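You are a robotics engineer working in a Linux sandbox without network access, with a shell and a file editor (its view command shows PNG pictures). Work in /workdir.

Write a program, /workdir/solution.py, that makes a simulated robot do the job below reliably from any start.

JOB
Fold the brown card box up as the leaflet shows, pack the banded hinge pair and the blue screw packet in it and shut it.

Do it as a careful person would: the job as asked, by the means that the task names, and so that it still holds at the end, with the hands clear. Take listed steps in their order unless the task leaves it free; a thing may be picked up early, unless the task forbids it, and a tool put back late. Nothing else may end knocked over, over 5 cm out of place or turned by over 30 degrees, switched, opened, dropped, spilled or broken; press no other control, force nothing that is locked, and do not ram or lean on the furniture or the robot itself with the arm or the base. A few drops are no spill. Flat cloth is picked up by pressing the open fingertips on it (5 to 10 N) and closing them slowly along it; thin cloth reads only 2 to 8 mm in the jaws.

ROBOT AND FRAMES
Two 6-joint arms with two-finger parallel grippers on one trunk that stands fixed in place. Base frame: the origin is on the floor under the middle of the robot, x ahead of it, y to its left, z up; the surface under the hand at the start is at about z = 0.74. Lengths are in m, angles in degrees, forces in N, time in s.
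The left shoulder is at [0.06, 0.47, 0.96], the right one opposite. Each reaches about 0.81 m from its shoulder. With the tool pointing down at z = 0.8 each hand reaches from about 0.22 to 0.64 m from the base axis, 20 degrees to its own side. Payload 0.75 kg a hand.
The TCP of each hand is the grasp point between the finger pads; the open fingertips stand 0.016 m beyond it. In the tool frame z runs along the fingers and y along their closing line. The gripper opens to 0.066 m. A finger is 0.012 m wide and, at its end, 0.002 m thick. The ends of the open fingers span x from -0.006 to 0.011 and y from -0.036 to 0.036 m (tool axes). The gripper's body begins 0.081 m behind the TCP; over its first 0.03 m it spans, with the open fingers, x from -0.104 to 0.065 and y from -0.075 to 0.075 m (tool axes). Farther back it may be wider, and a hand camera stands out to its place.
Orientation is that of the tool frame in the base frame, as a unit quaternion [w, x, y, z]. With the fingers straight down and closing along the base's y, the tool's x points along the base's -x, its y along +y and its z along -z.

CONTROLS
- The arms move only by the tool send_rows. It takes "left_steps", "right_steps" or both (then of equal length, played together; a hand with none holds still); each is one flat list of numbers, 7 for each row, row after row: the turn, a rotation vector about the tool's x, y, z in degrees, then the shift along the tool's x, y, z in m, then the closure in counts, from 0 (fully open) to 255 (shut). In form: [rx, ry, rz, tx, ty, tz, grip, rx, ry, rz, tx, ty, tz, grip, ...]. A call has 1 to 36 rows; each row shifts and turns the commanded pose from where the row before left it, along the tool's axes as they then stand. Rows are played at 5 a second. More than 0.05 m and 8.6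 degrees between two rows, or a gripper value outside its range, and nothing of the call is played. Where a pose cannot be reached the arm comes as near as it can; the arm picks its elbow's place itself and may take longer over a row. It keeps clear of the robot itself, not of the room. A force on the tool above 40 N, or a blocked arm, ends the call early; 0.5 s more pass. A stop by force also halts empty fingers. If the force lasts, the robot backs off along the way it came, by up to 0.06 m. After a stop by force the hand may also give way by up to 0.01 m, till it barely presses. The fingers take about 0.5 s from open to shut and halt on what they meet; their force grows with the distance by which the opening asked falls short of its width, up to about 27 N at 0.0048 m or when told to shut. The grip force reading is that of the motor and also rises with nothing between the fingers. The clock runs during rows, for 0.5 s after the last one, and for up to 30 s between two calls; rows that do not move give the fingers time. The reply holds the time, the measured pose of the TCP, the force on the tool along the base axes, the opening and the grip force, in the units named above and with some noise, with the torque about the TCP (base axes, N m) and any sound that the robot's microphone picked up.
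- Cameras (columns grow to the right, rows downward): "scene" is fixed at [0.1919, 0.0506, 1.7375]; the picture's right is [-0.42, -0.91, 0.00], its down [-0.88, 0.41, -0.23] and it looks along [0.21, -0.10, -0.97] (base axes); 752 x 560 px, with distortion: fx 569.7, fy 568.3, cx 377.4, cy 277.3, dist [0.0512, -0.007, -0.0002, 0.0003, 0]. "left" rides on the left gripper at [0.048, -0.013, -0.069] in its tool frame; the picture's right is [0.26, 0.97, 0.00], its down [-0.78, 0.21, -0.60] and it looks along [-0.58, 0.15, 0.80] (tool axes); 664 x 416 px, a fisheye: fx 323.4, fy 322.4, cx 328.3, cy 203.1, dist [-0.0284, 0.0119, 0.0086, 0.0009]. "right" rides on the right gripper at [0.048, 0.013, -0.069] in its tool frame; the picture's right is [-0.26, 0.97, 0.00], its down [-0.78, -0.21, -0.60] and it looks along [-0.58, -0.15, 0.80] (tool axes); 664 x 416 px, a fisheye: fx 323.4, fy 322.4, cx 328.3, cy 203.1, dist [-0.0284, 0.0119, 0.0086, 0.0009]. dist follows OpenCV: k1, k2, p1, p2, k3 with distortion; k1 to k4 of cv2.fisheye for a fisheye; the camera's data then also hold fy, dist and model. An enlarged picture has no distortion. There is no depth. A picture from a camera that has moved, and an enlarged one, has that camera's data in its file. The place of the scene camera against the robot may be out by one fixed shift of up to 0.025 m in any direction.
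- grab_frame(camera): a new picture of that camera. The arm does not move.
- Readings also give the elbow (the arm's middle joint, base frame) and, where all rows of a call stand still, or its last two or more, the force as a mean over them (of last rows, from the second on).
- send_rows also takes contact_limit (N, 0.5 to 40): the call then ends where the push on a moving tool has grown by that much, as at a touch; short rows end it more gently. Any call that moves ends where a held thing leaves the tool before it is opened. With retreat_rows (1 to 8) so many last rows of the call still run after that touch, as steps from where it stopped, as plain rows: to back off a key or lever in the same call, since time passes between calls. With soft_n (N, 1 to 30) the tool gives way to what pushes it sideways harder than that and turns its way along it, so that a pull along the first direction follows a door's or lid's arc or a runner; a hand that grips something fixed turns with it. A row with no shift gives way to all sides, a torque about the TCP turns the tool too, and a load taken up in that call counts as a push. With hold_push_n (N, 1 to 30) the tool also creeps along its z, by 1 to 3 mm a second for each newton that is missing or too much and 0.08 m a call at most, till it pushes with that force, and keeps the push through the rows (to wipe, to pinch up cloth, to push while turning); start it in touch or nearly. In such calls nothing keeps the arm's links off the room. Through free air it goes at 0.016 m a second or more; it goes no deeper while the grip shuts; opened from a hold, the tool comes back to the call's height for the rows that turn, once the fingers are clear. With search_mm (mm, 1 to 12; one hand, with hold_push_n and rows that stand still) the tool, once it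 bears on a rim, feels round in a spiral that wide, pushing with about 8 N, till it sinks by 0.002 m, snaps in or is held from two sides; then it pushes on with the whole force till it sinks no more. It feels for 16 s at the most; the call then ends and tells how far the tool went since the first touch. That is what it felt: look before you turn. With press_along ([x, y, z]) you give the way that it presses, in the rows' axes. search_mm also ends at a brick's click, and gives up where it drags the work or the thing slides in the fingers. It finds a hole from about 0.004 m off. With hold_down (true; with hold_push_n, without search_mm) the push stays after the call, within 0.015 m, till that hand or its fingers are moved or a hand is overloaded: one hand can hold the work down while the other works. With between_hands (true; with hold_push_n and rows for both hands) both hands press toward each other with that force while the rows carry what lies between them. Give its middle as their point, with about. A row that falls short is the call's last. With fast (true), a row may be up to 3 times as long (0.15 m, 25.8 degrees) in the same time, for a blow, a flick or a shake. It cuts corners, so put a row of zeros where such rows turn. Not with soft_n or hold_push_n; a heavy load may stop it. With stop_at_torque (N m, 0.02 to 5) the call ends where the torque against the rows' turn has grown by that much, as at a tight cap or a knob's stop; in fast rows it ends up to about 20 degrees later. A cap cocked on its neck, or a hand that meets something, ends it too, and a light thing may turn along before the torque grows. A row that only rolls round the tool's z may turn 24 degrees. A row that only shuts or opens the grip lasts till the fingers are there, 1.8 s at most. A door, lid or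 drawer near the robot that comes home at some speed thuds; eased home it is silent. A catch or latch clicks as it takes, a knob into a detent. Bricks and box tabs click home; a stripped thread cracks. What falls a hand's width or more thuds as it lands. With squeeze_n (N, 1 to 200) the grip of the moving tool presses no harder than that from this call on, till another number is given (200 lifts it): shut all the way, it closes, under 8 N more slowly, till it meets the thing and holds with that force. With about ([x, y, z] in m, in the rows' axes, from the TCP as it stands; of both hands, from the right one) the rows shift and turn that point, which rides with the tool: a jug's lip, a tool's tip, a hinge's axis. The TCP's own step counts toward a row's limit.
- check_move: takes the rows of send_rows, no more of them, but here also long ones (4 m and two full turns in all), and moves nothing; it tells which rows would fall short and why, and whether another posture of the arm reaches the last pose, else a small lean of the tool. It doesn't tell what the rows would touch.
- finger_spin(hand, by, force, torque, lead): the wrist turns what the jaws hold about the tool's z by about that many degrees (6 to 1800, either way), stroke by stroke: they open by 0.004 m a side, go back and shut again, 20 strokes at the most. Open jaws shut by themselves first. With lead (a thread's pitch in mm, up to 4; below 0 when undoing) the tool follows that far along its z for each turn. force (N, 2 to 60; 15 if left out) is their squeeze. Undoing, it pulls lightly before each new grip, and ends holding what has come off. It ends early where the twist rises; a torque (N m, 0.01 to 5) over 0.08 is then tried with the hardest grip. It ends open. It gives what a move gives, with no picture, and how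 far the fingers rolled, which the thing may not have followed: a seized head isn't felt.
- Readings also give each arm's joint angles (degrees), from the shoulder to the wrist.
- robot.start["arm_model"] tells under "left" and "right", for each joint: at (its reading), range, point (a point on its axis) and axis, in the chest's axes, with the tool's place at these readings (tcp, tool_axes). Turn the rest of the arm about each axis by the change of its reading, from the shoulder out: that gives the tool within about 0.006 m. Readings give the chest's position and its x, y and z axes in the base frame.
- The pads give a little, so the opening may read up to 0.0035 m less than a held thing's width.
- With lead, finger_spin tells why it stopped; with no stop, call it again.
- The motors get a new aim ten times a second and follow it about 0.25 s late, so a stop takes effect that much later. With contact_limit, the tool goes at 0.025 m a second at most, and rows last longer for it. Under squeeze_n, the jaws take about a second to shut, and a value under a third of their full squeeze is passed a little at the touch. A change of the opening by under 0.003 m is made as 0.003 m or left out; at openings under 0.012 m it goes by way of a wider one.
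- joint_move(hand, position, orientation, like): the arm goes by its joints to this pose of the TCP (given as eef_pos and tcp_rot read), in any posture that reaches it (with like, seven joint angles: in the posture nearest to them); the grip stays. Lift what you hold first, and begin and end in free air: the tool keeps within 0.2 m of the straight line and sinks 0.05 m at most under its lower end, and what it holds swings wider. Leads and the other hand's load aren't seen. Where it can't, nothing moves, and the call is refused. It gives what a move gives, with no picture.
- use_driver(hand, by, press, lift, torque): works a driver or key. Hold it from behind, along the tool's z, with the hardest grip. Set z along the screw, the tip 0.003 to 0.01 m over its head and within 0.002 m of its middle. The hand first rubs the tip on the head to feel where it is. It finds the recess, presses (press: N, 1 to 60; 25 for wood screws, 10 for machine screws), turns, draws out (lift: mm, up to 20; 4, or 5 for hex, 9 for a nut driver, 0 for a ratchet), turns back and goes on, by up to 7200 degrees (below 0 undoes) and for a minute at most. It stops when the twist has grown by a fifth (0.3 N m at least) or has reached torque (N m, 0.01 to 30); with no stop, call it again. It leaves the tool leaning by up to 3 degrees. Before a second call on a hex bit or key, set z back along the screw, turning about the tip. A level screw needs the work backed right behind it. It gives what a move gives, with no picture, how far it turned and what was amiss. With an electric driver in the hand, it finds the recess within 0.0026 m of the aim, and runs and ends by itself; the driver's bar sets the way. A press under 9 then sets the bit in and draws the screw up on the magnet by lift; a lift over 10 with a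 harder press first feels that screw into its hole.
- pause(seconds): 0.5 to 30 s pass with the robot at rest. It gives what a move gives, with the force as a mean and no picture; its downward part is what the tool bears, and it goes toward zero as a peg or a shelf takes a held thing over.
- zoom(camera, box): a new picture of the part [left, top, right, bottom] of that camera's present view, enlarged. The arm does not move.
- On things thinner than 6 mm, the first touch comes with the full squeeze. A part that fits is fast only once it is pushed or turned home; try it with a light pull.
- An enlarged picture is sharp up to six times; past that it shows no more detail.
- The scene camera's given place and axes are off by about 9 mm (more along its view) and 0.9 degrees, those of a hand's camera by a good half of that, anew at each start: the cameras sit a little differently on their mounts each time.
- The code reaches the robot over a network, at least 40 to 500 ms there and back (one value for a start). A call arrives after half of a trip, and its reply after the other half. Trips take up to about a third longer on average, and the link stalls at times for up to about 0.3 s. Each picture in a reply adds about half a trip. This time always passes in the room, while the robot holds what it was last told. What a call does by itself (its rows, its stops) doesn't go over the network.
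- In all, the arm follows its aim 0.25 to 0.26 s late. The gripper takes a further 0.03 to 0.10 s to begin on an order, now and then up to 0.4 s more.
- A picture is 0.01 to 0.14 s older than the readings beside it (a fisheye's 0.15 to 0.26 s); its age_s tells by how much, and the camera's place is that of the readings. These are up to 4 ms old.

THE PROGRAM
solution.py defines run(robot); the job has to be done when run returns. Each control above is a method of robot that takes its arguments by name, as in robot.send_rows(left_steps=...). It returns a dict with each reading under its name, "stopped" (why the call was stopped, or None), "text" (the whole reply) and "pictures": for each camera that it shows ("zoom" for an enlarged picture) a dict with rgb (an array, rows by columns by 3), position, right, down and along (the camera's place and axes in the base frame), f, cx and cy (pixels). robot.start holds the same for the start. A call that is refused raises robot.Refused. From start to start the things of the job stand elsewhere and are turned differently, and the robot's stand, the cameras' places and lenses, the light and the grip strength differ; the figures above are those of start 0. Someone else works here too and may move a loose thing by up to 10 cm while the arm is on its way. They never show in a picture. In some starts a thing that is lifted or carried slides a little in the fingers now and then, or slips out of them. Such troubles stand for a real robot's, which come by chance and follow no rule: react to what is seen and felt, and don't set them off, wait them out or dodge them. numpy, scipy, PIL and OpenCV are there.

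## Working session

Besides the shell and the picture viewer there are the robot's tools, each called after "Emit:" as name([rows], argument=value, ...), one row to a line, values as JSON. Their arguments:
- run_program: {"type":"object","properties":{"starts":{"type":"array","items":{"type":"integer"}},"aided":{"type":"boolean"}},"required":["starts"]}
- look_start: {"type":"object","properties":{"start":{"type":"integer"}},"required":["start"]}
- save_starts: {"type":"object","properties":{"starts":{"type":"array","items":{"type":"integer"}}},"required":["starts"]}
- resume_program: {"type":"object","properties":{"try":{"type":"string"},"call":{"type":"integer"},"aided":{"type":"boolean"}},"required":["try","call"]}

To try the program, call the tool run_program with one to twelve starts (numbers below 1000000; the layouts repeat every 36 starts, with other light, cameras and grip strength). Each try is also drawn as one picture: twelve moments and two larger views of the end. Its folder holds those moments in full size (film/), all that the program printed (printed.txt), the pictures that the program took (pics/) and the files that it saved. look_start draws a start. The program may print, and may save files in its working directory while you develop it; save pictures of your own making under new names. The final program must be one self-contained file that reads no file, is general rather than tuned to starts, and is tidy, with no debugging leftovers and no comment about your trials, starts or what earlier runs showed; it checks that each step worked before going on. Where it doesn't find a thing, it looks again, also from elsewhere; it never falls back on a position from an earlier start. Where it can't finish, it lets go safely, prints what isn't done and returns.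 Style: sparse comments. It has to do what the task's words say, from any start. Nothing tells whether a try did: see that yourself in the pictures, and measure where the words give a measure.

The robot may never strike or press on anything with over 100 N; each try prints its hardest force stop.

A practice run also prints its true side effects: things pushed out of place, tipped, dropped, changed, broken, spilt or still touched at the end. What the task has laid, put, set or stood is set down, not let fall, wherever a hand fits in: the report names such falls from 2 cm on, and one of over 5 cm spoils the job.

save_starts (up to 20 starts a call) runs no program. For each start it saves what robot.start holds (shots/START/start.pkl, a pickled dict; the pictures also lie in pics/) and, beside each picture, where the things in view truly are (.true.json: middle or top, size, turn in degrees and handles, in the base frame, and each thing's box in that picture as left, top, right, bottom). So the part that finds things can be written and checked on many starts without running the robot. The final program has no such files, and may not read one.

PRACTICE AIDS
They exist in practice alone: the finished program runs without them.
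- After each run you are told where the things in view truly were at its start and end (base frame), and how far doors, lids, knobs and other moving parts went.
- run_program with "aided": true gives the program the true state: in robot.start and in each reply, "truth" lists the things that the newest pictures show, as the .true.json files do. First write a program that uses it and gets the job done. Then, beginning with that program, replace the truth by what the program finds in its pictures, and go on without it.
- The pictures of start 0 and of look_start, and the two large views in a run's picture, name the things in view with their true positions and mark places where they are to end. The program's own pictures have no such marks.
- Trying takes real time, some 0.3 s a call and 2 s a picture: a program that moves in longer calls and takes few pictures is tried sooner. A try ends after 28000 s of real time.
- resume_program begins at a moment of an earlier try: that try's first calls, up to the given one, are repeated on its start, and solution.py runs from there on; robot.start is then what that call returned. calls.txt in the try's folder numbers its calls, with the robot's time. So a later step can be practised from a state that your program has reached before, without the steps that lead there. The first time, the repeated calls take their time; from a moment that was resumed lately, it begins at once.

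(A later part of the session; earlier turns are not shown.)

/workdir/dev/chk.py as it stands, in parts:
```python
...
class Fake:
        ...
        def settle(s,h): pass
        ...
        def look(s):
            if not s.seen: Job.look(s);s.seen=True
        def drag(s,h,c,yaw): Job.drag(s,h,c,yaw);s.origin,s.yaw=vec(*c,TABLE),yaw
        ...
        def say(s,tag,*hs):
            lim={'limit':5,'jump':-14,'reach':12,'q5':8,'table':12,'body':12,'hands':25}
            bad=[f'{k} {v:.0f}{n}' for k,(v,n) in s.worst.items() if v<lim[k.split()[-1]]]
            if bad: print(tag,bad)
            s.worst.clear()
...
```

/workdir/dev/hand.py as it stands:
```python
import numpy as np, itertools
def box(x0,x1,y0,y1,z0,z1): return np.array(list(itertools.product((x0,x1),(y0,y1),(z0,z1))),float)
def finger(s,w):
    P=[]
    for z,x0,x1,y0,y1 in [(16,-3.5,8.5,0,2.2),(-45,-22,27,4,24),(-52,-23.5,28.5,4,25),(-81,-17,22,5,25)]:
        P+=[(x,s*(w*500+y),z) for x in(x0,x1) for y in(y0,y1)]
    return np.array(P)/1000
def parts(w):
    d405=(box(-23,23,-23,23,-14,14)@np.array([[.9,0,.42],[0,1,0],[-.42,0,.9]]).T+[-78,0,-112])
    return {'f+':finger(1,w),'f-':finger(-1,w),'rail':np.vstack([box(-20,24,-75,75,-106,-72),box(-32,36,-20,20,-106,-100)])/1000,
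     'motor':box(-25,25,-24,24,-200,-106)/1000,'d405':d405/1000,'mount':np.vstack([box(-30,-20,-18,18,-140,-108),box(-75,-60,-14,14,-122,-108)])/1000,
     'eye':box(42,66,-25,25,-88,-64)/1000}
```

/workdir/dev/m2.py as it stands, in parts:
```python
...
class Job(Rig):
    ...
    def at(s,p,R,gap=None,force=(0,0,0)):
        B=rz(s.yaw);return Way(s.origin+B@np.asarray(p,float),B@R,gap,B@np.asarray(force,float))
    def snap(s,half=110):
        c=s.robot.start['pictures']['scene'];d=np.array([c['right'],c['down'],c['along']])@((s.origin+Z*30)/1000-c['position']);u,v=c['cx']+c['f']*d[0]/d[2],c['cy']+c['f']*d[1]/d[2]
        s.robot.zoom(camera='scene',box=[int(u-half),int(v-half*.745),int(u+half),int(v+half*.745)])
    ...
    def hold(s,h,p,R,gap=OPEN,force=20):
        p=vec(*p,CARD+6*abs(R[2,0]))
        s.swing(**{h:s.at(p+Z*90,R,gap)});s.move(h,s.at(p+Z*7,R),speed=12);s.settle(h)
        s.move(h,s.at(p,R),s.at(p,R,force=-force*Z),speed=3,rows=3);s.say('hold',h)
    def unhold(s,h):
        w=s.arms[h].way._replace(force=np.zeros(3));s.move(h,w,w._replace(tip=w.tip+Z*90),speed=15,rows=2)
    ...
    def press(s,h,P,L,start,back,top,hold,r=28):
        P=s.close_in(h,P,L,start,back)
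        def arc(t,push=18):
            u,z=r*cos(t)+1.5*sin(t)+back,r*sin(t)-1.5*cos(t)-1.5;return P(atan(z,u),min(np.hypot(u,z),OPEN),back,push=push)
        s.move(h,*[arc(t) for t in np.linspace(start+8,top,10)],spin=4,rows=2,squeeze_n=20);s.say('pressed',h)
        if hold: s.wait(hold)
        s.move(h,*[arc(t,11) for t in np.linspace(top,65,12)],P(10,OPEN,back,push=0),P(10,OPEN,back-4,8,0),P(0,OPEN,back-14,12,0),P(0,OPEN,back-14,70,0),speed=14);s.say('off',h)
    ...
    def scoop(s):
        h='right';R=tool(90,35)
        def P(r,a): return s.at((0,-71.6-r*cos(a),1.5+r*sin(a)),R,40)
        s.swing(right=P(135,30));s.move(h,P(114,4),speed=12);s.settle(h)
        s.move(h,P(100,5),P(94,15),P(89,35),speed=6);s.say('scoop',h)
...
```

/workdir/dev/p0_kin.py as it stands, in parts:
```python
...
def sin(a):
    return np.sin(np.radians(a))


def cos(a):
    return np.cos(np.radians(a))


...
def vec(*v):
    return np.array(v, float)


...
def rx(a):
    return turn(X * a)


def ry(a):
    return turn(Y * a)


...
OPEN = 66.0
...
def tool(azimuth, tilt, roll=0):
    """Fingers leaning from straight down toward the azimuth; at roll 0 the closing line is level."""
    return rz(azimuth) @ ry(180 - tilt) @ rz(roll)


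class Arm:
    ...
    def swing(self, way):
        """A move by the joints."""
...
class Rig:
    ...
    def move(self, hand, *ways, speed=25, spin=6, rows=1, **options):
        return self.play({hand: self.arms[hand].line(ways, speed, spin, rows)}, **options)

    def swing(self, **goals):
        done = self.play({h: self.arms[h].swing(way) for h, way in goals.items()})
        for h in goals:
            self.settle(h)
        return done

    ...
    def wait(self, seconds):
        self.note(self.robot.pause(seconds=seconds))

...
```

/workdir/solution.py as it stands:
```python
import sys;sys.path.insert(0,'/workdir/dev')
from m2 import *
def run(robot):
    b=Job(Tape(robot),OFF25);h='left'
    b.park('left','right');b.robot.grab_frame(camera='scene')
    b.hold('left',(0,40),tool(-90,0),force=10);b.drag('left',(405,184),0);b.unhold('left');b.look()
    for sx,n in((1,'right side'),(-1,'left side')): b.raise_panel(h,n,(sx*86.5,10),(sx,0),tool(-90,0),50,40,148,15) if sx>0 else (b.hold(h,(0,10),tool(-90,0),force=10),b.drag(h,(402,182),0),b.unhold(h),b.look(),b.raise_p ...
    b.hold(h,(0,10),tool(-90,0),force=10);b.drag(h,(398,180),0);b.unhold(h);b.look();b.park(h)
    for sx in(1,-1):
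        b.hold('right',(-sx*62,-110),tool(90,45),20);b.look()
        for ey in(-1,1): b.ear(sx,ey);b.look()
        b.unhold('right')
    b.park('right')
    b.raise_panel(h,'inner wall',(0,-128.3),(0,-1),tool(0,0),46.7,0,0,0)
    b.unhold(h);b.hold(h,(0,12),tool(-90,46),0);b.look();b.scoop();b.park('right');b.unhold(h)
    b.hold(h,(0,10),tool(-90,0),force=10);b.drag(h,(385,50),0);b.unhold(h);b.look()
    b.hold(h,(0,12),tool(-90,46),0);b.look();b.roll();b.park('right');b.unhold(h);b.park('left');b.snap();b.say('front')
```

```bash
cd /workdir; cat dev/m2.py; cat dev/aid.py; cat dev/tape.py; cat dev/chk.py
```

```text
import sys;sys.path.insert(0,'/workdir/dev')
from p0_kin import *
from aid import *
from tape import Tape
CARD=3.0
class Job(Rig):
    def __init__(s,robot,off):
        super().__init__(robot)
        for h in HANDS: s.arms[h].offset=np.array(off[h],float);s.arms[h].restart(s.reading)
        s.look()
    say=say
    def look(s):
        b=true_box(s.reading)
        if b: s.origin,s.yaw=b
        s.angle={**getattr(s,'angle',{}),**true_angles(s.reading)}
    def at(s,p,R,gap=None,force=(0,0,0)):
        B=rz(s.yaw);return Way(s.origin+B@np.asarray(p,float),B@R,gap,B@np.asarray(force,float))
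    def snap(s,half=110):
        c=s.robot.start['pictures']['scene'];d=np.array([c['right'],c['down'],c['along']])@((s.origin+Z*30)/1000-c['position']);u,v=c['cx']+c['f']*d[0]/d[2],c['cy']+c['f']*d[1]/d[2]
        s.robot.zoom(camera='scene',box=[int(u-half),int(v-half*.745),int(u+half),int(v+half*.745)])
    def park(s,*hs):
        s.swing(**{h:Way(vec(300,-300*s.arms[h].side-(0 if h=='right' else -150),980),tool(s.arms[h].side*50,15),OPEN,np.zeros(3)) for h in hs})
    def hold(s,h,p,R,gap=OPEN,force=20):
        p=vec(*p,CARD+6*abs(R[2,0]))
        s.swing(**{h:s.at(p+Z*90,R,gap)});s.move(h,s.at(p+Z*7,R),speed=12);s.settle(h)
        s.move(h,s.at(p,R),s.at(p,R,force=-force*Z),speed=3,rows=3);s.say('hold',h)
    def unhold(s,h):
        w=s.arms[h].way._replace(force=np.zeros(3));s.move(h,w,w._replace(tip=w.tip+Z*90),speed=15,rows=2)
    def drag(s,h,c,yaw):
        w=s.arms[h].way;D=rz(yaw-s.yaw)
        s.move(h,w._replace(tip=vec(*c,TABLE)+D@(w.tip-s.origin),R=D@w.R),speed=8,spin=3);s.say('slid',h);s.look()
    def straddle(s,crease,out,R0):
        crease=vec(*crease,0);out=vec(*out,0);axis=np.cross(out,Z)
        def way(lean,gap,back,z=CARD,push=18):
            Q=turn(axis*lean);return s.at(crease-out*back+Z*z+Q@out*gap/2,Q@R0,gap,-push*Z)
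        return way
    def lift_edge(s,h,P,L):
        d=8;g=L+d+5
        s.swing(**{h:P(-6,g,d,70,0)});s.move(h,P(-6,g,d,12,0),speed=14);s.settle(h)
        s.move(h,P(-6,g,d,6,0),P(-6,g,d,6),speed=3,rows=2)
        ways=[P(a,max(g-c,L+d-1),d,max(CARD,-g*sin(a)))._replace(gap=g-c) for a,c in((-4,3),(-3,6),(-2,9),(-1,12),(0,14),(2,14),(5,14))]
        s.move(h,*ways,rows=2,squeeze_n=12);s.say('pinch',h);w=s.gap(h)
        s.move(h,P(45,w-3,d)._replace(gap=w-10),spin=4);s.say('rolled',h)
        s.let_go(h,P,45,d)
    def let_go(s,h,P,lean,back):
        g=s.gap(h)
        s.move(h,P(lean,g,back,push=9),rows=2);s.move(h,P(lean-5,OPEN,back,push=9),rows=int((OPEN-g)/4)+1)
        s.move(h,P(lean-5,OPEN,back,push=0),P(lean-8,OPEN,back-2,9,0),P(0,OPEN,back-2,11,0),rows=2);s.settle(h);s.say('off',h)
    def close_in(s,h,P,L,start,back):
        """Sets the outer pad against the panel's edge and the inner finger down behind the crease."""
        gap=min(L*cos(start)+1.5*sin(start)+back,OPEN);over=min(OPEN-gap,4)
        s.move(h,P(0,OPEN,OPEN-L*cos(start)-7,9,0),P(0,gap,back+4,7,0),speed=4,rows=2)
        s.move(h,P(0,gap,back+4,push=0),P(0,gap,back+4),rows=2)
        return lambda lean,gap,back,*a,**k: P(lean,gap,back+4,*a,**k)
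    def stroke(s,h,P,L,start):
        back=min(OPEN-L*cos(start)-3,26);P=s.close_in(h,P,L,start,back)
        high=L*sin(start)-1.5*cos(start)-1.5;ways=[]
        for lean in np.linspace(0,42,7):
            k=np.clip((high+back*sin(lean)+1.5*cos(lean))/L,0,1)
            gap=L*np.sqrt(1-k*k)+1.5*k+back*cos(lean)-1.5*sin(lean)
            if k>=.93: break
            ways.append(P(lean,gap-1,back)._replace(gap=gap-5))
        if k>.85: lean=max(min(lean,40),32);ways+=[P(lean,back*cos(lean)+g,back) for g in(14,8,2)]
        s.move(h,ways[0],*ways,spin=4,speed=3,rows=2,squeeze_n=9);s.say('rolled',h)
        s.let_go(h,P,lean,back)
    def press(s,h,P,L,start,back,top,hold,r=28):
        P=s.close_in(h,P,L,start,back)
        def arc(t,push=18):
            u,z=r*cos(t)+1.5*sin(t)+back,r*sin(t)-1.5*cos(t)-1.5;return P(atan(z,u),min(np.hypot(u,z),OPEN),back,push=push)
        s.move(h,*[arc(t) for t in np.linspace(start+8,top,10)],spin=4,rows=2,squeeze_n=20);s.say('pressed',h)
        if hold: s.wait(hold)
        s.move(h,*[arc(t,11) for t in np.linspace(top,65,12)],P(10,OPEN,back,push=0),P(10,OPEN,back-4,8,0),P(0,OPEN,back-14,12,0),P(0,OPEN,back-14,70,0),speed=14);s.say('off',h)
    def raise_panel(s,h,name,crease,out,R0,L,back,top,hold):
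        P=s.straddle(crease,out,R0);s.lift_edge(h,P,L);s.look()
        for k in range(4):
            if s.angle[name]>(58 if top else 30): break
            s.stroke(h,P,L,s.angle[name]);s.look()
        if top: s.press(h,P,L,s.angle[name],back,top,hold);s.look()
    def ear(s,sx,ey,hold=12,top=158):
        h='left';r=38
        def P(t,gap,z=27):
            d=vec(-sx*sin(t),ey*cos(t),0);az=atan(d[1],d[0])
            return s.at(vec(sx*86.5,ey*68.2,z)+d*r,tool(az,20) if sx<0 else tool(az+180,0),gap)
        s.swing(left=P(-5,36,80));s.move(h,P(-5,36),speed=14);s.settle(h);s.move(h,P(-3,5),rows=4)
        s.move(h,*[P(t,5) for t in np.linspace(10,top,12)],spin=7);s.say('ear in',h)
        if hold: s.wait(hold)
        s.move(h,P(top-14,14),rows=3);s.move(h,*[P(t,g) for t,g in zip(np.linspace(top-25,92,4),(16,20,24,24))],P(90,24,80),speed=14,spin=7);s.say('ear off',h)
    def scoop(s):
        h='right';R=tool(90,35)
        def P(r,a): return s.at((0,-71.6-r*cos(a),1.5+r*sin(a)),R,40)
        s.swing(right=P(135,30));s.move(h,P(114,4),speed=12);s.settle(h)
        s.move(h,P(100,5),P(94,15),P(89,35),speed=6);s.say('scoop',h)
        s.move(h,*[P(r,a) for r,a in((86,50),(84,65),(82,80),(80,95),(79,108))],speed=8);s.say('up',h)
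        s.move(h,P(86,80),P(95,60),P(115,48),P(150,50),speed=12);s.say('off',h)
    def roll(s,x=-40):
        h='right'
        def P(y,z,lean,gap):
            Q=rx(lean);return s.at(vec(x,y,z)-Q@Y*gap/2,Q@tool(0,0),gap)
        def A(r,a): return P(-71.6-r*cos(a),1.5+r*sin(a),45,30)
        def B(b,r=28):
            y,z=-71.6+6.6*sin(b)+r*sin(2*b)-2.5*cos(2*b),51.6+6.6*cos(b)+r*cos(2*b)+2.5*sin(2*b);lean=min(45,(180-2*b)*.75)
            return P(y,z,lean,max((y+73.1)/cos(lean),30 if b<45 else 8))
        s.swing(right=A(140,42));s.move(h,A(86,36),speed=12);s.settle(h)
        s.move(h,*[A(86,a) for a in(50,65,80,92)],speed=8);s.say('up',h)
        for bs in((12,20,28,36,45),(52,60,67),(74,80),(85,90)): s.move(h,*map(B,bs),speed=5,spin=4,rows=2,squeeze_n=27);s.say(f'roll {bs[-1]}',h)
        s.move(h,B(90)._replace(gap=0),rows=6);s.say('shut',h)
        s.move(h,P(-50,24,0,36),rows=5);s.say('open',h);s.move(h,P(-50,90,0,36),speed=12);s.say('off',h)
"""Dev only: truth access and printing."""
import numpy as np
from p0_kin import *
np.set_printoptions(precision=1,suppress=True,linewidth=200)
OFF25={'left':[-0.84,-0.38,0.43,2.25,0.49,4.42],'right':[-0.36,0.1,-0.75,1.01,1.49,2.87]}
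PIV={'back wall':(0,71.6),'left side':(-86.5,0),'front wall':(0,-71.6),'right side':(86.5,0)}
def truth(r): return {t['name'].replace('brown card box ',''):t for t in r.get('truth',[])}
def true_box(r):
    T=truth(r)
    if 'brown card box' not in T: return None
    A=[(0,0)];B=[T['brown card box']['centre'][:2]]
    for n,v in PIV.items():
        if n in T: A.append(v);B.append(T[n]['pivot'][:2])
    A=np.array(A,float);B=np.array(B)*1000;a=A-A.mean(0);b=B-B.mean(0)
    yaw=atan((a[:,0]*b[:,1]-a[:,1]*b[:,0]).sum(),(a*b).sum()) if len(A)>2 else wrap(T['brown card box']['yaw'],180)
    return np.r_[B.mean(0)-rz(yaw)[:2,:2]@A.mean(0),TABLE],yaw
def true_angles(r): return {n:t['now'] for n,t in truth(r).items() if 'now' in t}
def short(n): return ''.join(x[0] for x in n.split()) if n!='lid' else 'lid'
def say(s,tag,*hs):
    r=s.reading;b=true_box(r)
    odd=[l.replace('the held thing left the tool; the commanded pose is now the measured one','SLIP').replace('stopped in row','row')[:110] for l in s.heard.split('\n') if not l.startswith(('left_','right_','chest','t:','truth','left joints','right joints','stops so')) and l.strip()];s.heard_all=getattr(s,'heard_all','')+s.heard;s.heard=''
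    print(getattr(s.robot,'n',''),tag,*[f"|{h[0]} e{s.miss(h).round().astype(int).tolist()} F{np.round(r[h+'_wrist_force']).astype(int).tolist()} w{s.gap(h):.0f}/{r[h+'_gripper_force']:.0f}".replace(', ',',') for h in hs],
      ' '.join(f"{short(n)}{v:.0f}" for n,v in sorted(true_angles(r).items()) if abs(v)>2 and abs(v-getattr(s,'said',{}).get(n,0))>1.5),*([f"@{b[0][0]:.0f},{b[0][1]:.0f},{b[1]:.1f}"] if b else []),*odd)
    s.said={**getattr(s,'said',{}),**{n:v for n,v in true_angles(r).items() if abs(v-getattr(s,'said',{}).get(n,0))>1.5}}
"""Dev only: records a try's replies, and on resume_program replays them so the program regains its own state."""
import pickle, os, sys, glob, builtins, numpy as np, cv2, copy
def pack(r):
    r=dict(r);r['pictures']={k:{**c,'rgb':cv2.imencode('.png',c['rgb'],[cv2.IMWRITE_PNG_COMPRESSION,1])[1]} for k,c in r.get('pictures',{}).items()};return r
def unpack(r):
    r=dict(r);r['pictures']={k:{**c,'rgb':cv2.imdecode(c['rgb'],1)} for k,c in r['pictures'].items()};return r
def load(run):
    f=open(glob.glob(f'/workdir/runs/{run}*/tape.pkl')[0],'rb');out=[]
    while 1:
        try: out.append(pickle.load(f))
        except EOFError: return out
class Tape:
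    def __init__(s,robot,old=None):
        s.robot=robot;s.old=old or [];s.n=0;s.out=open('tape.pkl','wb') if robot else None;s.say=builtins.print;s.warned=False
        if robot:
            s.Refused=robot.Refused
            if robot.start['t']>0:
                run,n=open('/workdir/dev/resume.txt').read().split();s.old=load(run)[:int(n)+1]
                assert abs(s.old[-1][2]['t']-robot.start['t'])<0.6,(s.old[-1][2]['t'],robot.start['t'])
                builtins.print=lambda *a,**k: s.say(*a,**k) if s.n>=len(s.old)-1 else None
        else: s.Refused=RuntimeError
        s.start=unpack(s.old[0][2]) if s.old else robot.start
        s.keep('start',{},s.start)
    def keep(s,name,k,r):
        if s.out: pickle.dump((name,k,pack(r)),s.out);s.out.flush()
    def __getattr__(s,name):
        def call(**k):
            if s.n+1<len(s.old):
                s.n+=1;n0,k0,r=s.old[s.n];assert n0==name,(s.n,n0,name)
                for a in k:
                    if a.endswith('steps') and not s.warned and (a not in k0 or len(k[a])!=len(k0[a]) or np.abs(np.array(k[a])-k0[a]).max()>1e-3): s.say('REPLAY DIFFERS at call',s.n);s.warned=True
                if s.out: pickle.dump((n0,k0,r),s.out)
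                return unpack(r)
            if not s.robot: raise SystemExit('tape ends')
            r=getattr(s.robot,name)(**k);s.n+=1;s.keep(name,k,r);return r
        return call
"""Dry run: reach, joint limits and clearance between the hands and to the table."""
import sys;sys.path.insert(0,'/workdir/dev')
from p0_kin import *
import hand, itertools
from scipy.spatial import cKDTree
from tape import load,unpack
np.set_printoptions(precision=0,suppress=True,linewidth=200)
def cloud(P):
    out=[P]
    for i,j in itertools.combinations(range(len(P)),2):
        n=int(norm(P[i]-P[j])/8)+1;out.append(P[i]+(P[j]-P[i])*np.linspace(0,1,n+1)[:,None])
    A=np.vstack(out);return A[np.unique((A/4).round(),axis=0,return_index=True)[1]]
CL={}
def body(arm,way):
    g=int(round(way.gap/6)*6)
    if g not in CL: CL[g]={n:cloud(P*1000)-TIP for n,P in hand.parts(g/1000).items()}
    return {n:way.tip+P@way.R.T for n,P in CL[g].items()}
class Fake:
    n=0
    def __init__(s,run): s.start=unpack(load(run)[0][2])
    def __getattr__(s,n): return lambda **k: s.start
def dry(Job,run='019'):
    class Dry(Job):
        worst={};seen=False
        def play(s,paths,**k):
            n=max(len(p) for p in paths.values())
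            for i in range(n):
                for h,p in paths.items():
                    a=s.arms[h];q0=a.q;a.row(p[min(i,len(p)-1)]);w=a.way
                    s.low(h[0]+' limit',min((a.q-LOWEST).min(),(HIGHEST-a.q).min()));s.low(h[0]+' jump',-np.abs(a.q-q0).max())
                    s.low(h[0]+' reach',606-norm(a.chain(a.q)[3][3]-a.shoulder));s.low(h[0]+' q5',abs(a.q[4]))
                    B=body(a,w);m=min((P[:,2].min()-TABLE,n) for n,P in B.items() if n[0]!='f');s.low(h[0]+' table',*m)
                    s.low(h[0]+' body',min((P[P[:,2]<860,0].min(initial=999) for P in B.values()))-172)
                if i%2==0:
                    A,B=(body(a,a.way) for a in s.arms.values())
                    if norm(s.arms['left'].way.tip-s.arms['right'].way.tip)<400:
                        T={m:cKDTree(P) for m,P in B.items()};s.low('hands',*min((t.query(P,distance_upper_bound=40)[0].min(),n+'/'+m) for n,P in A.items() for m,t in T.items()))
            return True
        def low(s,k,v,n=''):
            if v<s.worst.get(k,(1e9,))[0]: s.worst[k]=(v,n)
        def settle(s,h): pass
        def gap(s,h): return s.arms[h].way.gap or 45
        def look(s):
            if not s.seen: Job.look(s);s.seen=True
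        def drag(s,h,c,yaw): Job.drag(s,h,c,yaw);s.origin,s.yaw=vec(*c,TABLE),yaw
        def snap(s,*a): pass
        def raise_panel(s,h,name,crease,out,R0,L,back,top,hold):
            P=s.straddle(crease,out,R0);s.lift_edge(h,P,L)
            for t in (21,38)[:2 if top else 1]: s.stroke(h,P,L,t)
            if top: s.press(h,P,L,66,back,top,hold)
        def say(s,tag,*hs):
            lim={'limit':5,'jump':-14,'reach':12,'q5':8,'table':12,'body':12,'hands':25}
            bad=[f'{k} {v:.0f}{n}' for k,(v,n) in s.worst.items() if v<lim[k.split()[-1]]]
            if bad: print(tag,bad)
            s.worst.clear()
    return Dry,Fake(run)
if __name__=='__main__':
    sys.path.insert(0,'/workdir');import solution
    solution.Job,fake=dry(solution.Job);solution.Tape=lambda r:r;solution.run(fake)
```

Emit:
run_program(starts=[25], aided=true)

```text
start 25: the program crashed; ended at 492 s after 147 calls; force stops 0; side effects: pk box is still touched; pk box inner is still touched; picture: runs/024_start25/film.png
truly, at the start (base frame, m): brown card box middle [0.354, 0.162, 0.741], turned 1.0 degrees; banded hinge pair middle [0.326, -0.119, 0.749], turned -51.0 degrees; brown card box inside top [0.354, 0.164, 0.743], turned 1.0 degrees; blue screw packet middle [0.49, -0.056, 0.751], turned 145.0 degrees; steel rod middle [0.337, -0.268, 0.809], turned -90.0 degrees; brown card box back wall middle [0.352, 0.259, 0.741], turned to -0.0 degrees (shut 90.0, open 0.0); brown card box inner wall middle [0.358, 0.009, 0.741], turned to -0.0 degrees (shut 90.0, open 0.0); brown card box right back ear middle [0.463, 0.261, 0.741], turned to 0.0 degrees (shut 90.0, open 0.0); brown card box right side middle [0.466, 0.164, 0.741], turned to -0.0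 degrees (shut 90.0, open 0.0); brown card box wall top middle [0.357, 0.037, 0.741], turned to -0.0 degrees (shut 90.0, open 0.0); lugged wing middle [0.405, -0.304, 0.805], turned 90.0 degrees; brown card box front wall middle [0.356, 0.065, 0.741], turned to -0.0 degrees (shut 90.0, open 0.0); brown card box lid middle [0.35, 0.35, 0.741], turned to -0.0 degrees (shut 90.0, open 0.0); brass finial middle [0.274, -0.268, 0.769], turned -90.0 degrees; brown card box right lid wing middle [0.451, 0.355, 0.741], turned to 0.0 degrees (shut 90.0, open 0.0); brown card box left front ear middle [0.245, 0.062, 0.741], turned to -0.0 degrees (shut 90.0, open 0.0)
truly, at the end (base frame, m): brown card box middle [0.403, 0.214, 0.741], turned 0.0 degrees; banded hinge pair middle [0.326, -0.119, 0.749], turned -51.0 degrees; brown card box inside top [0.403, 0.215, 0.743], turned 0.0 degrees; blue screw packet middle [0.49, -0.056, 0.751], turned 145.0 degrees; brown card box inner wall middle [0.403, 0.079, 0.777], turned to 52.9 degrees (shut 90.0, open 0.0); brown card box wall top middle [0.403, 0.09, 0.753], turned to 7.1 degrees (shut 90.0, open 0.0); brown card box back wall middle [0.404, 0.31, 0.741], turned to 0.1 degrees (shut 90.0, open 0.0); brown card box right back ear middle [0.468, 0.281, 0.772], turned to 90.6 degrees (shut 90.0, open 0.0); brown card box left back ear middle [0.338, 0.285, 0.772], turned to 84.6 degrees (shut 90.0, open 0.0); brown card box front wall middle [0.403, 0.117, 0.746], turned to 11.4 degrees (shut 90.0, open 0.0); brown card box right side middle [0.495, 0.213, 0.766], turned to 77.6 degrees (shut 90.0, open 0.0); brown card box left side middle [0.311, 0.214, 0.766], turned to 76.5 degrees (shut 90.0, open 0.0); brown card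 box right front ear middle [0.466, 0.145, 0.772], turned to 90.1 degrees (shut 90.0, open 0.0); brown card box left front ear middle [0.339, 0.144, 0.773], turned to 86.5 degrees (shut 90.0, open 0.0); brown card box lid middle [0.404, 0.402, 0.742], turned to -0.0 degrees (shut 90.0, open 0.0); brown card box right lid wing middle [0.505, 0.404, 0.742], turned to 0.1 degrees (shut 90.0, open 0.0)
truly, parts that move: brown card box back wall turns from 90 (shut) to 0 (open) degrees: -0 at the start, -0.7 to 0.6 on the way, 0.1 at the end; brown card box inner wall turns from 90 (shut) to 0 (open) degrees: -0 at the start, -0 to 67.5 on the way, 52.9 at the end; brown card box right back ear turns from 90 (shut) to 0 (open) degrees: 0 at the start, -17.8 to 153 on the way, 90.6 at the end; brown card box right side turns from 90 (shut) to 0 (open) degrees: -0 at the start, -0 to 142.5 on the way, 77.6 at the end; brown card box wall top turns from 90 (shut) to 0 (open) degrees: -0 at the start, -4.5 to 11.1 on the way, 7.1 at the end; brown card box front wall turns from 90 (shut) to 0 (open) degrees: -0 at the start, -2.5 to 11.4 on the way, 11.4 at the end; brown card box lid turns from 90 (shut) to 0 (open) degrees: -0 at the start, -0.8 to 0.1 on the way, -0 at the end; brown card box right lid wing turns from 90 (shut) to 0 (open) degrees: 0 at the start, 0 to 0.1 on the way, 0.1 at the end
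4] w64/1  @406,182,2.2
84 hold |r e[1,0,0] F[5,9,14] w20/0  @402,181,2.0
89 ear in |l e[-3,-4,-1] F[-7,3,0] w5/1 rfe151 rs82 @402,180,2.0
92 ear off |l e[0,-1,-1] F[0,0,-3] w24/0 rfe91 rs79 @402,180,2.0
96 ear in |l e[-1,1,0] F[-6,4,1] w5/2 rbe153 @401,179,2.2
99 ear off |l e[-1,0,-3] F[-1,0,-3] w25/0 rbe92 @402,179,1.8
103 hold |r e[-3,1,0] F[6,7,16] w20/1  @402,179,1.6
107 ear in |l e[1,-2,1] F[-1,2,1] w6/7 lfe146 @401,178,2.0
110 ear off |l e[-2,1,0] F[0,0,-3] w25/0 lfe87 ls78 @401,177,2.0
114 ear in |l e[3,1,0] F[-2,3,0] w6/27 lbe143 ls82 @401,178,1.6
117 ear off |l e[-1,-1,-1] F[0,1,-4] w22/0 lbe86 ls76 @401,177,1.6
123 pinch |l e[-4,0,1] F[3,-7,20] w47/4 iw8 @401,184,0.9
124 rolled |l e[-5,-1,3] F[-2,-2,19] w45/10 iw43 wt6 @401,186,0.4
127 off |l e[0,0,0] F[-6,7,1] w66/0 iw18 @405,185,1.4
130 rolled |l e[-5,0,1] F[2,-5,16] w49/3 iw56 wt11 @404,197,0.3
133 off |l e[0,0,0] F[-4,6,1] w66/0 iw27 @404,198,0.4
136 rolled |l e[-6,-2,0] F[1,-5,16] w44/3 iw67 wt8 @402,212,-0.3
139 off |l e[0,0,0] F[-4,4,2] w66/0 iw34 @403,214,-0.3
144 hold |l e[-1,2,0] F[0,-1,24] w0/0  @403,214,-0.4
147 scoop |r e[4,0,1] F[-1,-2,-3] w40/0 fw11 iw53 wt7 @403,214,-0.4
Traceback (most recent call last):
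  File "solution.py", line 15, in run
    b.unhold(h);b.hold(h,(0,12),tool(-90,46),0);b.look();b.scoop();b.park('right');b.unhold(h)
                                                         ~~~~~~~^^
  File "/workdir/dev/m2.py", line 93, in scoop
    s.move(h,*[P(r,a) for r,a in((86,50),(84,65),(82,80),(80,95),(79,108))],speed=8);s.say('up',h)
    ~~~~~~^^^^^^^^^^^^^^^^^^^^^^^^^^^^^^^^^^^^^^^^^^^^^^^^^^^^^^^^^^^^^^^^^^^^^^^^^^
  File "/workdir/dev/p0_kin.py", line 242, in move
    return self.play({hand: self.arms[hand].line(ways, speed, spin, rows)}, **options)
           ~~~~~~~~~^^^^^^^^^^^^^^^^^^^^^^^^^^^^^^^^^^^^^^^^^^^^^^^^^^^^^^^^^^^^^^^^^^
  File "/workdir/dev/p0_kin.py", line 220, in play
    steps = {h + '_steps': [float(x) for way in p[i:i + 36] for x in self.arms[h].row(way)] for h, p in paths.items()}
                                                                     ~~~~~~~~~~~~~~~~^^^^^
  File "/workdir/dev/p0_kin.py", line 166, in row
    raise Failed(f'the {self.name} hand cannot reach its work')
p0_kin.Failed: the right hand cannot reach its work
```

```bash
cd /workdir; cat runs/024_start25/printed.txt | head -50; ls runs/024_start25/film
```

```text
5 hold |l e[0,1,1] F[0,0,20] w66/0  @354,161,1.3
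6 slid |l e[-6,-5,1] F[-6,-2,13] w65/0  @398,176,0.7
11 pinch |l e[-1,3,0] F[5,-2,22] w51/6 rs8 @397,179,1.3
12 rolled |l e[-1,3,2] F[4,0,19] w46/10 rs47 @393,179,2.2
15 off |l e[0,0,0] F[-6,3,0] w66/0 rs20 @392,179,2.1
18 rolled |l e[-1,3,0] F[6,-3,14] w49/4 rs67 @385,180,2.9
21 off |l e[0,0,0] F[-5,3,1] w66/0 rs34 @385,180,2.7
24 rolled |l e[-2,1,-1] F[4,0,15] w38/0 rs99 @384,181,2.9
27 off |l e[0,0,0] F[-5,3,2] w66/0 rs52 @382,181,2.7
30 rolled |l e[-1,0,2] F[4,-2,22] w25/0 rs117 @381,183,3.1
33 off |l e[0,0,0] F[-5,4,1] w66/0 rs62 @381,183,3.1
36 pressed |l e[1,2,2] F[4,-2,18] w23/5 rbe-12 rfe-12 rs141 @379,184,3.4
39 off |l e[-1,1,0] F[-2,0,-2] w66/0 rbe-6 rfe-6 rs85 @377,183,3.3 row 1 (left hand): SLIP
42 hold |l e[0,1,1] F[0,-1,14] w66/0  @377,183,3.1
43 slid |l e[-6,-1,1] F[-6,0,16] w65/0  @395,179,2.5
48 pinch |l e[-4,1,1] F[-3,-3,15] w55/9 ls8 @396,180,2.4
49 rolled |l e[-2,2,-1] F[-5,1,15] w44/0  @396,180,2.4
52 off |l e[0,0,0] F[3,-4,-2] w66/0  @400,179,2.4
55 rolled |l e[-3,1,0] F[-7,2,17] w53/4 ls59 @407,181,2.9
58 off |l e[0,0,0] F[3,-3,-2] w66/0 ls28 @411,180,3.3
61 rolled |l e[-2,0,0] F[-4,0,16] w45/2 ls87 @416,181,3.6
64 off |l e[0,0,0] F[3,-3,-2] w66/0 ls45 @419,181,3.6
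67 rolled |l e[-5,0,1] F[-3,0,21] w24/0 ls117 @422,183,4.0
70 off |l e[0,0,0] F[4,-3,-3] w66/0 ls63 @428,183,4.2
73 pressed |l e[-4,-1,3] F[0,1,17] w23/6 lbe-9 lfe-9 ls141 @433,184,5.1
75 off |l e[-1,-1,0] F[0,1,-2] w64/0 lbe-3 lfe-3 ls82 @438,184,5.3
78 hold |l e[1,0,1] F[2,-2,15] w64/0  @438,184,5.1
79 slid |l e[5,2,1] F[6,-1,14] w64/1  @406,182,2.2
84 hold |r e[1,0,0] F[5,9,14] w20/0  @402,181,2.0
89 ear in |l e[-3,-4,-1] F[-7,3,0] w5/1 rfe151 rs82 @402,180,2.0
92 ear off |l e[0,-1,-1] F[0,0,-3] w24/0 rfe91 rs79 @402,180,2.0
96 ear in |l e[-1,1,0] F[-6,4,1] w5/2 rbe153 @401,179,2.2
99 ear off |l e[-1,0,-3] F[-1,0,-3] w25/0 rbe92 @402,179,1.8
103 hold |r e[-3,1,0] F[6,7,16] w20/1  @402,179,1.6
107 ear in |l e[1,-2,1] F[-1,2,1] w6/7 lfe146 @401,178,2.0
110 ear off |l e[-2,1,0] F[0,0,-3] w25/0 lfe87 ls78 @401,177,2.0
114 ear in |l e[3,1,0] F[-2,3,0] w6/27 lbe143 ls82 @401,178,1.6
117 ear off |l e[-1,-1,-1] F[0,1,-4] w22/0 lbe86 ls76 @401,177,1.6
123 pinch |l e[-4,0,1] F[3,-7,20] w47/4 iw8 @401,184,0.9
124 rolled |l e[-5,-1,3] F[-2,-2,19] w45/10 iw43 wt6 @401,186,0.4
127 off |l e[0,0,0] F[-6,7,1] w66/0 iw18 @405,185,1.4
130 rolled |l e[-5,0,1] F[2,-5,16] w49/3 iw56 wt11 @404,197,0.3
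133 off |l e[0,0,0] F[-4,6,1] w66/0 iw27 @404,198,0.4
136 rolled |l e[-6,-2,0] F[1,-5,16] w44/3 iw67 wt8 @402,212,-0.3
139 off |l e[0,0,0] F[-4,4,2] w66/0 iw34 @403,214,-0.3
144 hold |l e[-1,2,0] F[0,-1,24] w0/0  @403,214,-0.4
147 scoop |r e[4,0,1] F[-1,-2,-3] w40/0 fw11 iw53 wt7 @403,214,-0.4
Traceback (most recent call last):
00_0s.png
01_17s.png
02_36s.png
03_69s.png
04_109s.png
05_130s.png
06_170s.png
07_200s.png
08_271s.png
09_357s.png
10_419s.png
11_492s.png
```

View /workdir/runs/024_start25/film.png

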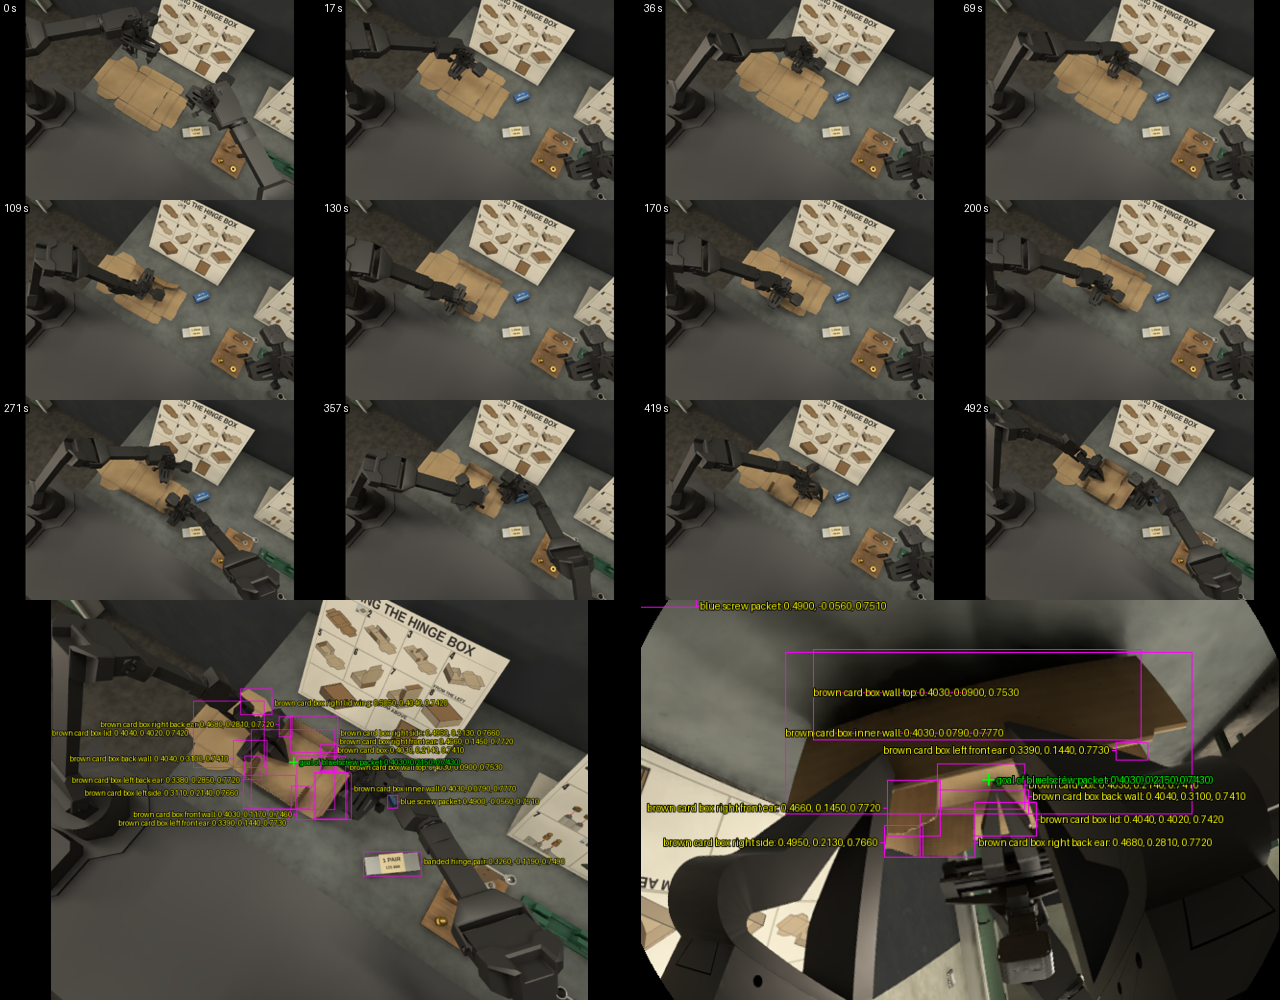

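```bash
cd /workdir; python - <<'E'
s=open('solution.py').read()
s=s.replace("    b.unhold(h);b.hold(h,(0,12),tool(-90,46),0);b.look();b.scoop()","    b.unhold(h);b.hold(h,(0,10),tool(-90,0),force=10);b.drag(h,(395,150),0);b.unhold(h);b.look()\n    b.hold(h,(0,12),tool(-90,46),0);b.look();b.scoop()")
open('solution.py','w').write(s)
E
python dev/chk.py; echo "024 139" > dev/resume.txt; sed -n 138,143p runs/024_start25/calls.txt | cut -c1-150
```

```text
rolled ['l jump -14']
off ['l jump -18']
off ['l jump -18']
off ['l jump -16']
ear in ['hands 24eye/rail']
ear in ['l jump -20']
ear off ['l jump -20']
roll 90 ['hands 22d405/rail']
shut ['hands 15d405/rail']
open ['hands 15d405/rail']
off ['hands 15d405/rail']
138 465.7 s send_rows
139 468.5 s send_rows
140 470.9 s send_rows
141 478.6 s send_rows
142 479.6 s send_rows
143 481.8 s send_rows
```

Emit:
resume_program(try="024_start25", call=139, aided=true)

```text
start 25: the program ran to its end; ended at 574 s after 38 calls; force stops 0; side effects: none; picture: runs/025_start25/film.png
truly, at the start (base frame, m): brown card box middle [0.354, 0.162, 0.741], turned 1.0 degrees; banded hinge pair middle [0.326, -0.119, 0.749], turned -51.0 degrees; brown card box inside top [0.354, 0.164, 0.743], turned 1.0 degrees; blue screw packet middle [0.49, -0.056, 0.751], turned 145.0 degrees; steel rod middle [0.337, -0.268, 0.809], turned -90.0 degrees; brown card box back wall middle [0.352, 0.259, 0.741], turned to -0.0 degrees (shut 90.0, open 0.0); brown card box inner wall middle [0.358, 0.009, 0.741], turned to -0.0 degrees (shut 90.0, open 0.0); brown card box right back ear middle [0.463, 0.261, 0.741], turned to 0.0 degrees (shut 90.0, open 0.0); brown card box right side middle [0.466, 0.164, 0.741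], turned to -0.0 degrees (shut 90.0, open 0.0); brown card box wall top middle [0.357, 0.037, 0.741], turned to -0.0 degrees (shut 90.0, open 0.0); lugged wing middle [0.405, -0.304, 0.805], turned 90.0 degrees; brown card box front wall middle [0.356, 0.065, 0.741], turned to -0.0 degrees (shut 90.0, open 0.0); brown card box lid middle [0.35, 0.35, 0.741], turned to -0.0 degrees (shut 90.0, open 0.0); brass finial middle [0.274, -0.268, 0.769], turned -90.0 degrees; brown card box right lid wing middle [0.451, 0.355, 0.741], turned to 0.0 degrees (shut 90.0, open 0.0); brown card box left front ear middle [0.245, 0.062, 0.741], turned to -0.0 degrees (shut 90.0, open 0.0)
truly, at the end (base frame, m): brown card box middle [0.39, 0.064, 0.741], turned -1.0 degrees; banded hinge pair middle [0.322, -0.124, 0.749], turned -46.0 degrees; brown card box inside top [0.39, 0.066, 0.743], turned -1.0 degrees; blue screw packet middle [0.496, -0.102, 0.751], turned -177.0 degrees; steel rod middle [0.337, -0.268, 0.809], turned -90.0 degrees; black coil spring middle [0.337, -0.328, 0.791], turned -90.0 degrees; lugged wing middle [0.405, -0.304, 0.805], turned 90.0 degrees; brass finial middle [0.274, -0.268, 0.769], turned -90.0 degrees; brass tension collar middle [0.274, -0.328, 0.755], turned -90.0 degrees; parts board middle [0.339, -0.298, 0.765], turned -90.0 degrees; brown card box lid flap middle [0.394, 0.339, 0.742], turned to 0.0 degrees (shut 90.0, open 0.0); twin barrel middle [0.274, -0.52, 0.78], turned -90.0 degrees; brown card box left lid wing middle [0.292, 0.257, 0.742], turned to 0.1 degrees (shut 90.0, open 0.0); brown card box lid middle [0.393, 0.252, 0.742], turned to -0.1 degrees (shut 90.0, open 0.0); brown card box inner wall middle [0.388,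 -0.063, 0.772], turned to 85.3 degrees (shut 90.0, open 0.0); brown card box wall top middle [0.388, -0.061, 0.747], turned to 1.1 degrees (shut 90.0, open 0.0)
truly, parts that move: brown card box back wall turns from 90 (shut) to 0 (open) degrees: -0 at the start, -0.7 to 0.9 on the way, 0 at the end; brown card box inner wall turns from 90 (shut) to 0 (open) degrees: -0 at the start, -0 to 152.3 on the way, 85.3 at the end; brown card box right back ear turns from 90 (shut) to 0 (open) degrees: 0 at the start, -17.8 to 153 on the way, 90.3 at the end; brown card box right side turns from 90 (shut) to 0 (open) degrees: -0 at the start, -0 to 142.5 on the way, 77.6 at the end; brown card box wall top turns from 90 (shut) to 0 (open) degrees: -0 at the start, -4.5 to 12.2 on the way, 1.1 at the end; brown card box front wall turns from 90 (shut) to 0 (open) degrees: -0 at the start, -2.5 to 24.3 on the way, 5.8 at the end; brown card box lid turns from 90 (shut) to 0 (open) degrees: -0 at the start, -0.8 to 0.4 on the way, -0.1 at the end; brown card box right lid wing turns from 90 (shut) to 0 (open) degrees: 0 at the start, 0 to 0.1 on the way, 0.1 at the end
139 off |l e[0,0,0] F[-4,4,2] w66/0 iw34 @403,214,-0.3
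143 hold |l e[1,-1,1] F[1,-1,17] w66/0  @404,213,-0.4
144 slid |l e[4,7,1] F[1,6,12] w66/1  @398,159,-0.9
148 hold |l e[0,1,0] F[1,-2,22] w0/0  @395,158,-1.3
151 scoop |r e[3,-1,0] F[-1,-1,-3] w40/0 fw12 iw51 wt6 @395,158,-1.3
152 up |r e[3,0,2] F[-4,-6,0] w40/0 iw34 @395,158,-1.3
153 off |r e[2,0,3] F[4,4,-2] w40/0  @395,158,-1.3
158 hold |l e[1,0,1] F[4,-3,16] w66/0  @396,157,-1.1
159 slid |l e[7,11,1] F[0,9,14] w66/0 fw7 iw35 wt2 @392,66,-0.9
163 hold |l e[-3,1,0] F[2,-2,21] w0/0  @390,64,-0.7
166 up |r e[1,-2,1] F[-2,-6,1] w30/1 fw24 iw88 wt12 @390,64,-0.7
167 roll 45 |r e[2,0,1] F[-1,-4,4] w47/0 fw14 iw146 @390,64,-0.7
168 roll 67 |r e[1,2,6] F[1,0,0] w35/0 fw7 iw152 wt7 @390,64,-0.7
169 roll 80 |r e[-1,1,2] F[-2,-3,1] w19/0 iw85 @390,64,-0.7
170 roll 90 |r e[-1,0,1] F[-2,-5,1] w10/0  @390,64,-0.7
171 shut |r e[-1,0,1] F[-1,-1,2] w2/32  @390,64,-0.7
172 open |r e[-2,1,2] F[0,0,0] w36/0  @390,64,-0.7
173 off |r e[-2,1,2] F[0,0,-1] w36/0  @390,64,-0.7
177 front  @390,64,-1.0
```

```bash
cd /workdir; cat dev/hand.py | head -40; python - <<'E'
s=open('dev/m2.py').read()
a=s.index('    def scoop(s):');
s=s[:a]+'''    def scoop(s,start):
        h='right';R=tool(90,42);high=46.7*sin(start)-3
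        def P(r,a): return s.at((0,-71.6-r*cos(a),1.5+r*sin(a)),R,40)
        r0=56.7+46.7*cos(start)-high*sin(42)/cos(42)+5;d=46.7-high/cos(42);r1=np.hypot(56.7+d*cos(45),d*sin(45))+3
        s.swing(right=P(135,30));s.move(h,P(120,5),speed=12);s.settle(h)
        s.move(h,P(r0+10,2.5),P(r0-3,3),speed=4);s.say('under',h)
        s.move(h,P((r0+r1)/2-3,11),P(r1-2,22),P(r1-4,35),speed=5);s.say('scoop',h)
        s.move(h,*[P(r1-k,a) for k,a in((5,50),(6,65),(7,80),(8,95),(9,108))],speed=8);s.say('up',h);s.wait(8)
        s.move(h,P(r1-5,80),P(r1,60),P(105,45),P(140,50),speed=12);s.say('off',h)
    def roll(s,x=0):
        h='right'
        def P(y,z,lean,gap):
            Q=rx(lean);return s.at(vec(x,y,z)-Q@Y*gap/2,Q@ry(-12)@tool(0,0),gap)
        def B(fw,wt,iw,d=27):
            t=fw+wt+iw;y=-71.6-50.1*cos(fw)-6.6*cos(fw+wt)-d*cos(t)-2.5*sin(t);z=1.5+50.1*sin(fw)+6.6*sin(fw+wt)+d*sin(t)-2.5*cos(t);lean=min(45,(270-t)*.75)
            return P(y,z,lean,max((y+73.1)/cos(lean),30 if t<180 else 8))
        f,r=s.angle['front wall'],s.angle['wall top']+s.angle['inner wall']
        w=B(f-14,0,r);s.swing(right=w._replace(tip=w.tip+vec(0,-15,50)));s.move(h,w,speed=12);s.settle(h)
        s.move(h,*[B(f+(90-f)*t,8*t,r+12*t) for t in np.linspace(0,1,6)],speed=7);s.say('up',h)
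        for bs in(((10,65),(12,78)),((18,90),(30,95)),((45,97),(60,97)),((75,95),(90,90))): s.move(h,*[B(90,*b) for b in bs],speed=4,spin=3,rows=2,squeeze_n=27);s.say(f'roll {bs[-1]}',h);s.snap(70)
        s.move(h,B(90,90,90)._replace(gap=0),rows=6);s.say('shut',h)
        s.move(h,P(-50,24,0,36),rows=5);s.say('open',h);s.move(h,P(-50,90,0,36),speed=12);s.say('off',h)
'''
s=s.replace("s.angle[name]>(58 if top else 30)","s.angle[name]>(58 if top else 22)")
open('dev/m2.py','w').write(s)
s=open('solution.py').read()
s=s.replace("(395,150)","(395,168)").replace("b.scoop()","b.scoop(b.angle['inner wall'])").replace("(385,50)","(385,68)")
open('solution.py','w').write(s)
s=open('dev/chk.py').read()
s=s.replace("            if top: s.press(h,P,L,66,back,top,hold)","            if top: s.press(h,P,L,66,back,top,hold)\n            s.angle[name]=80 if top else 26\n        def roll(s,*a): s.angle.update({'front wall':38,'wall top':2,'inner wall':38});Job.roll(s,*a)")
open('dev/chk.py','w').write(s)
E
python dev/chk.py; echo "024 133" > dev/resume.txt
```

```text
import numpy as np, itertools
def box(x0,x1,y0,y1,z0,z1): return np.array(list(itertools.product((x0,x1),(y0,y1),(z0,z1))),float)
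def finger(s,w):
    P=[]
    for z,x0,x1,y0,y1 in [(16,-3.5,8.5,0,2.2),(-45,-22,27,4,24),(-52,-23.5,28.5,4,25),(-81,-17,22,5,25)]:
        P+=[(x,s*(w*500+y),z) for x in(x0,x1) for y in(y0,y1)]
    return np.array(P)/1000
def parts(w):
    d405=(box(-23,23,-23,23,-14,14)@np.array([[.9,0,.42],[0,1,0],[-.42,0,.9]]).T+[-78,0,-112])
    return {'f+':finger(1,w),'f-':finger(-1,w),'rail':np.vstack([box(-20,24,-75,75,-106,-72),box(-32,36,-20,20,-106,-100)])/1000,
     'motor':box(-25,25,-24,24,-200,-106)/1000,'d405':d405/1000,'mount':np.vstack([box(-30,-20,-18,18,-140,-108),box(-75,-60,-14,14,-122,-108)])/1000,
     'eye':box(42,66,-25,25,-88,-64)/1000}
rolled ['l jump -14']
off ['l jump -18']
off ['l jump -18']
off ['l jump -16']
ear in ['hands 24eye/rail']
ear in ['l jump -20']
ear off ['l jump -20']
roll (60, 97) ['r jump -15']
roll (90, 90) ['hands 15d405/rail']
shut ['hands 15d405/rail']
open ['hands 15d405/rail']
off ['hands 15d405/rail']
```

```bash
cd /workdir; python - <<'E'
s=open('dev/m2.py').read()
a=s.index('    def scoop(s,start):');b=s.index('    def roll(s')
s=s[:a]+'''    def scoop(s,start):
        h='right';Q=rx(50)
        def P(r,a): return s.at(vec(0,-71.6-r*cos(a),1.5+r*sin(a))+Q@Y*OPEN/2,Q@tool(0,0),OPEN)
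        s.swing(right=P(135,30));s.move(h,P(116,6),speed=12);s.settle(h)
        s.move(h,P(108,1.8),P(82,2.5),speed=4);s.say('under',h)
        s.move(h,P(79,11),P(77,22),P(76,35),speed=5);s.say('scoop',h)
        s.move(h,*[P(r,a) for r,a in((75,50),(74,65),(73,80),(72,95),(71,110))],speed=8);s.say('up',h);s.wait(8)
        s.move(h,P(74,80),P(78,55),P(85,40),P(120,35),P(140,45),speed=12);s.say('off',h)
'''+s[b:]
s=s.replace("s.angle[name]>(58 if top else 22)","s.angle[name]>(58 if top else 12)")
open('dev/m2.py','w').write(s)
s=open('solution.py').read()
s=s.replace("b.hold(h,(0,10),tool(-90,0),force=10);b.drag(h,(395,168),0);b.unhold(h);b.look()\n","pass\n")
open('solution.py','w').write(s)
E
python dev/chk.py; echo "024 127" > dev/resume.txt
```

```text
rolled ['l jump -14']
off ['l jump -18']
off ['l jump -18']
off ['l jump -16']
ear in ['hands 24eye/rail']
ear in ['l jump -20']
ear off ['l jump -20']
roll (60, 97) ['r jump -15']
roll (90, 90) ['hands 15d405/rail']
shut ['hands 15d405/rail']
open ['hands 15d405/rail']
off ['hands 15d405/rail']
```

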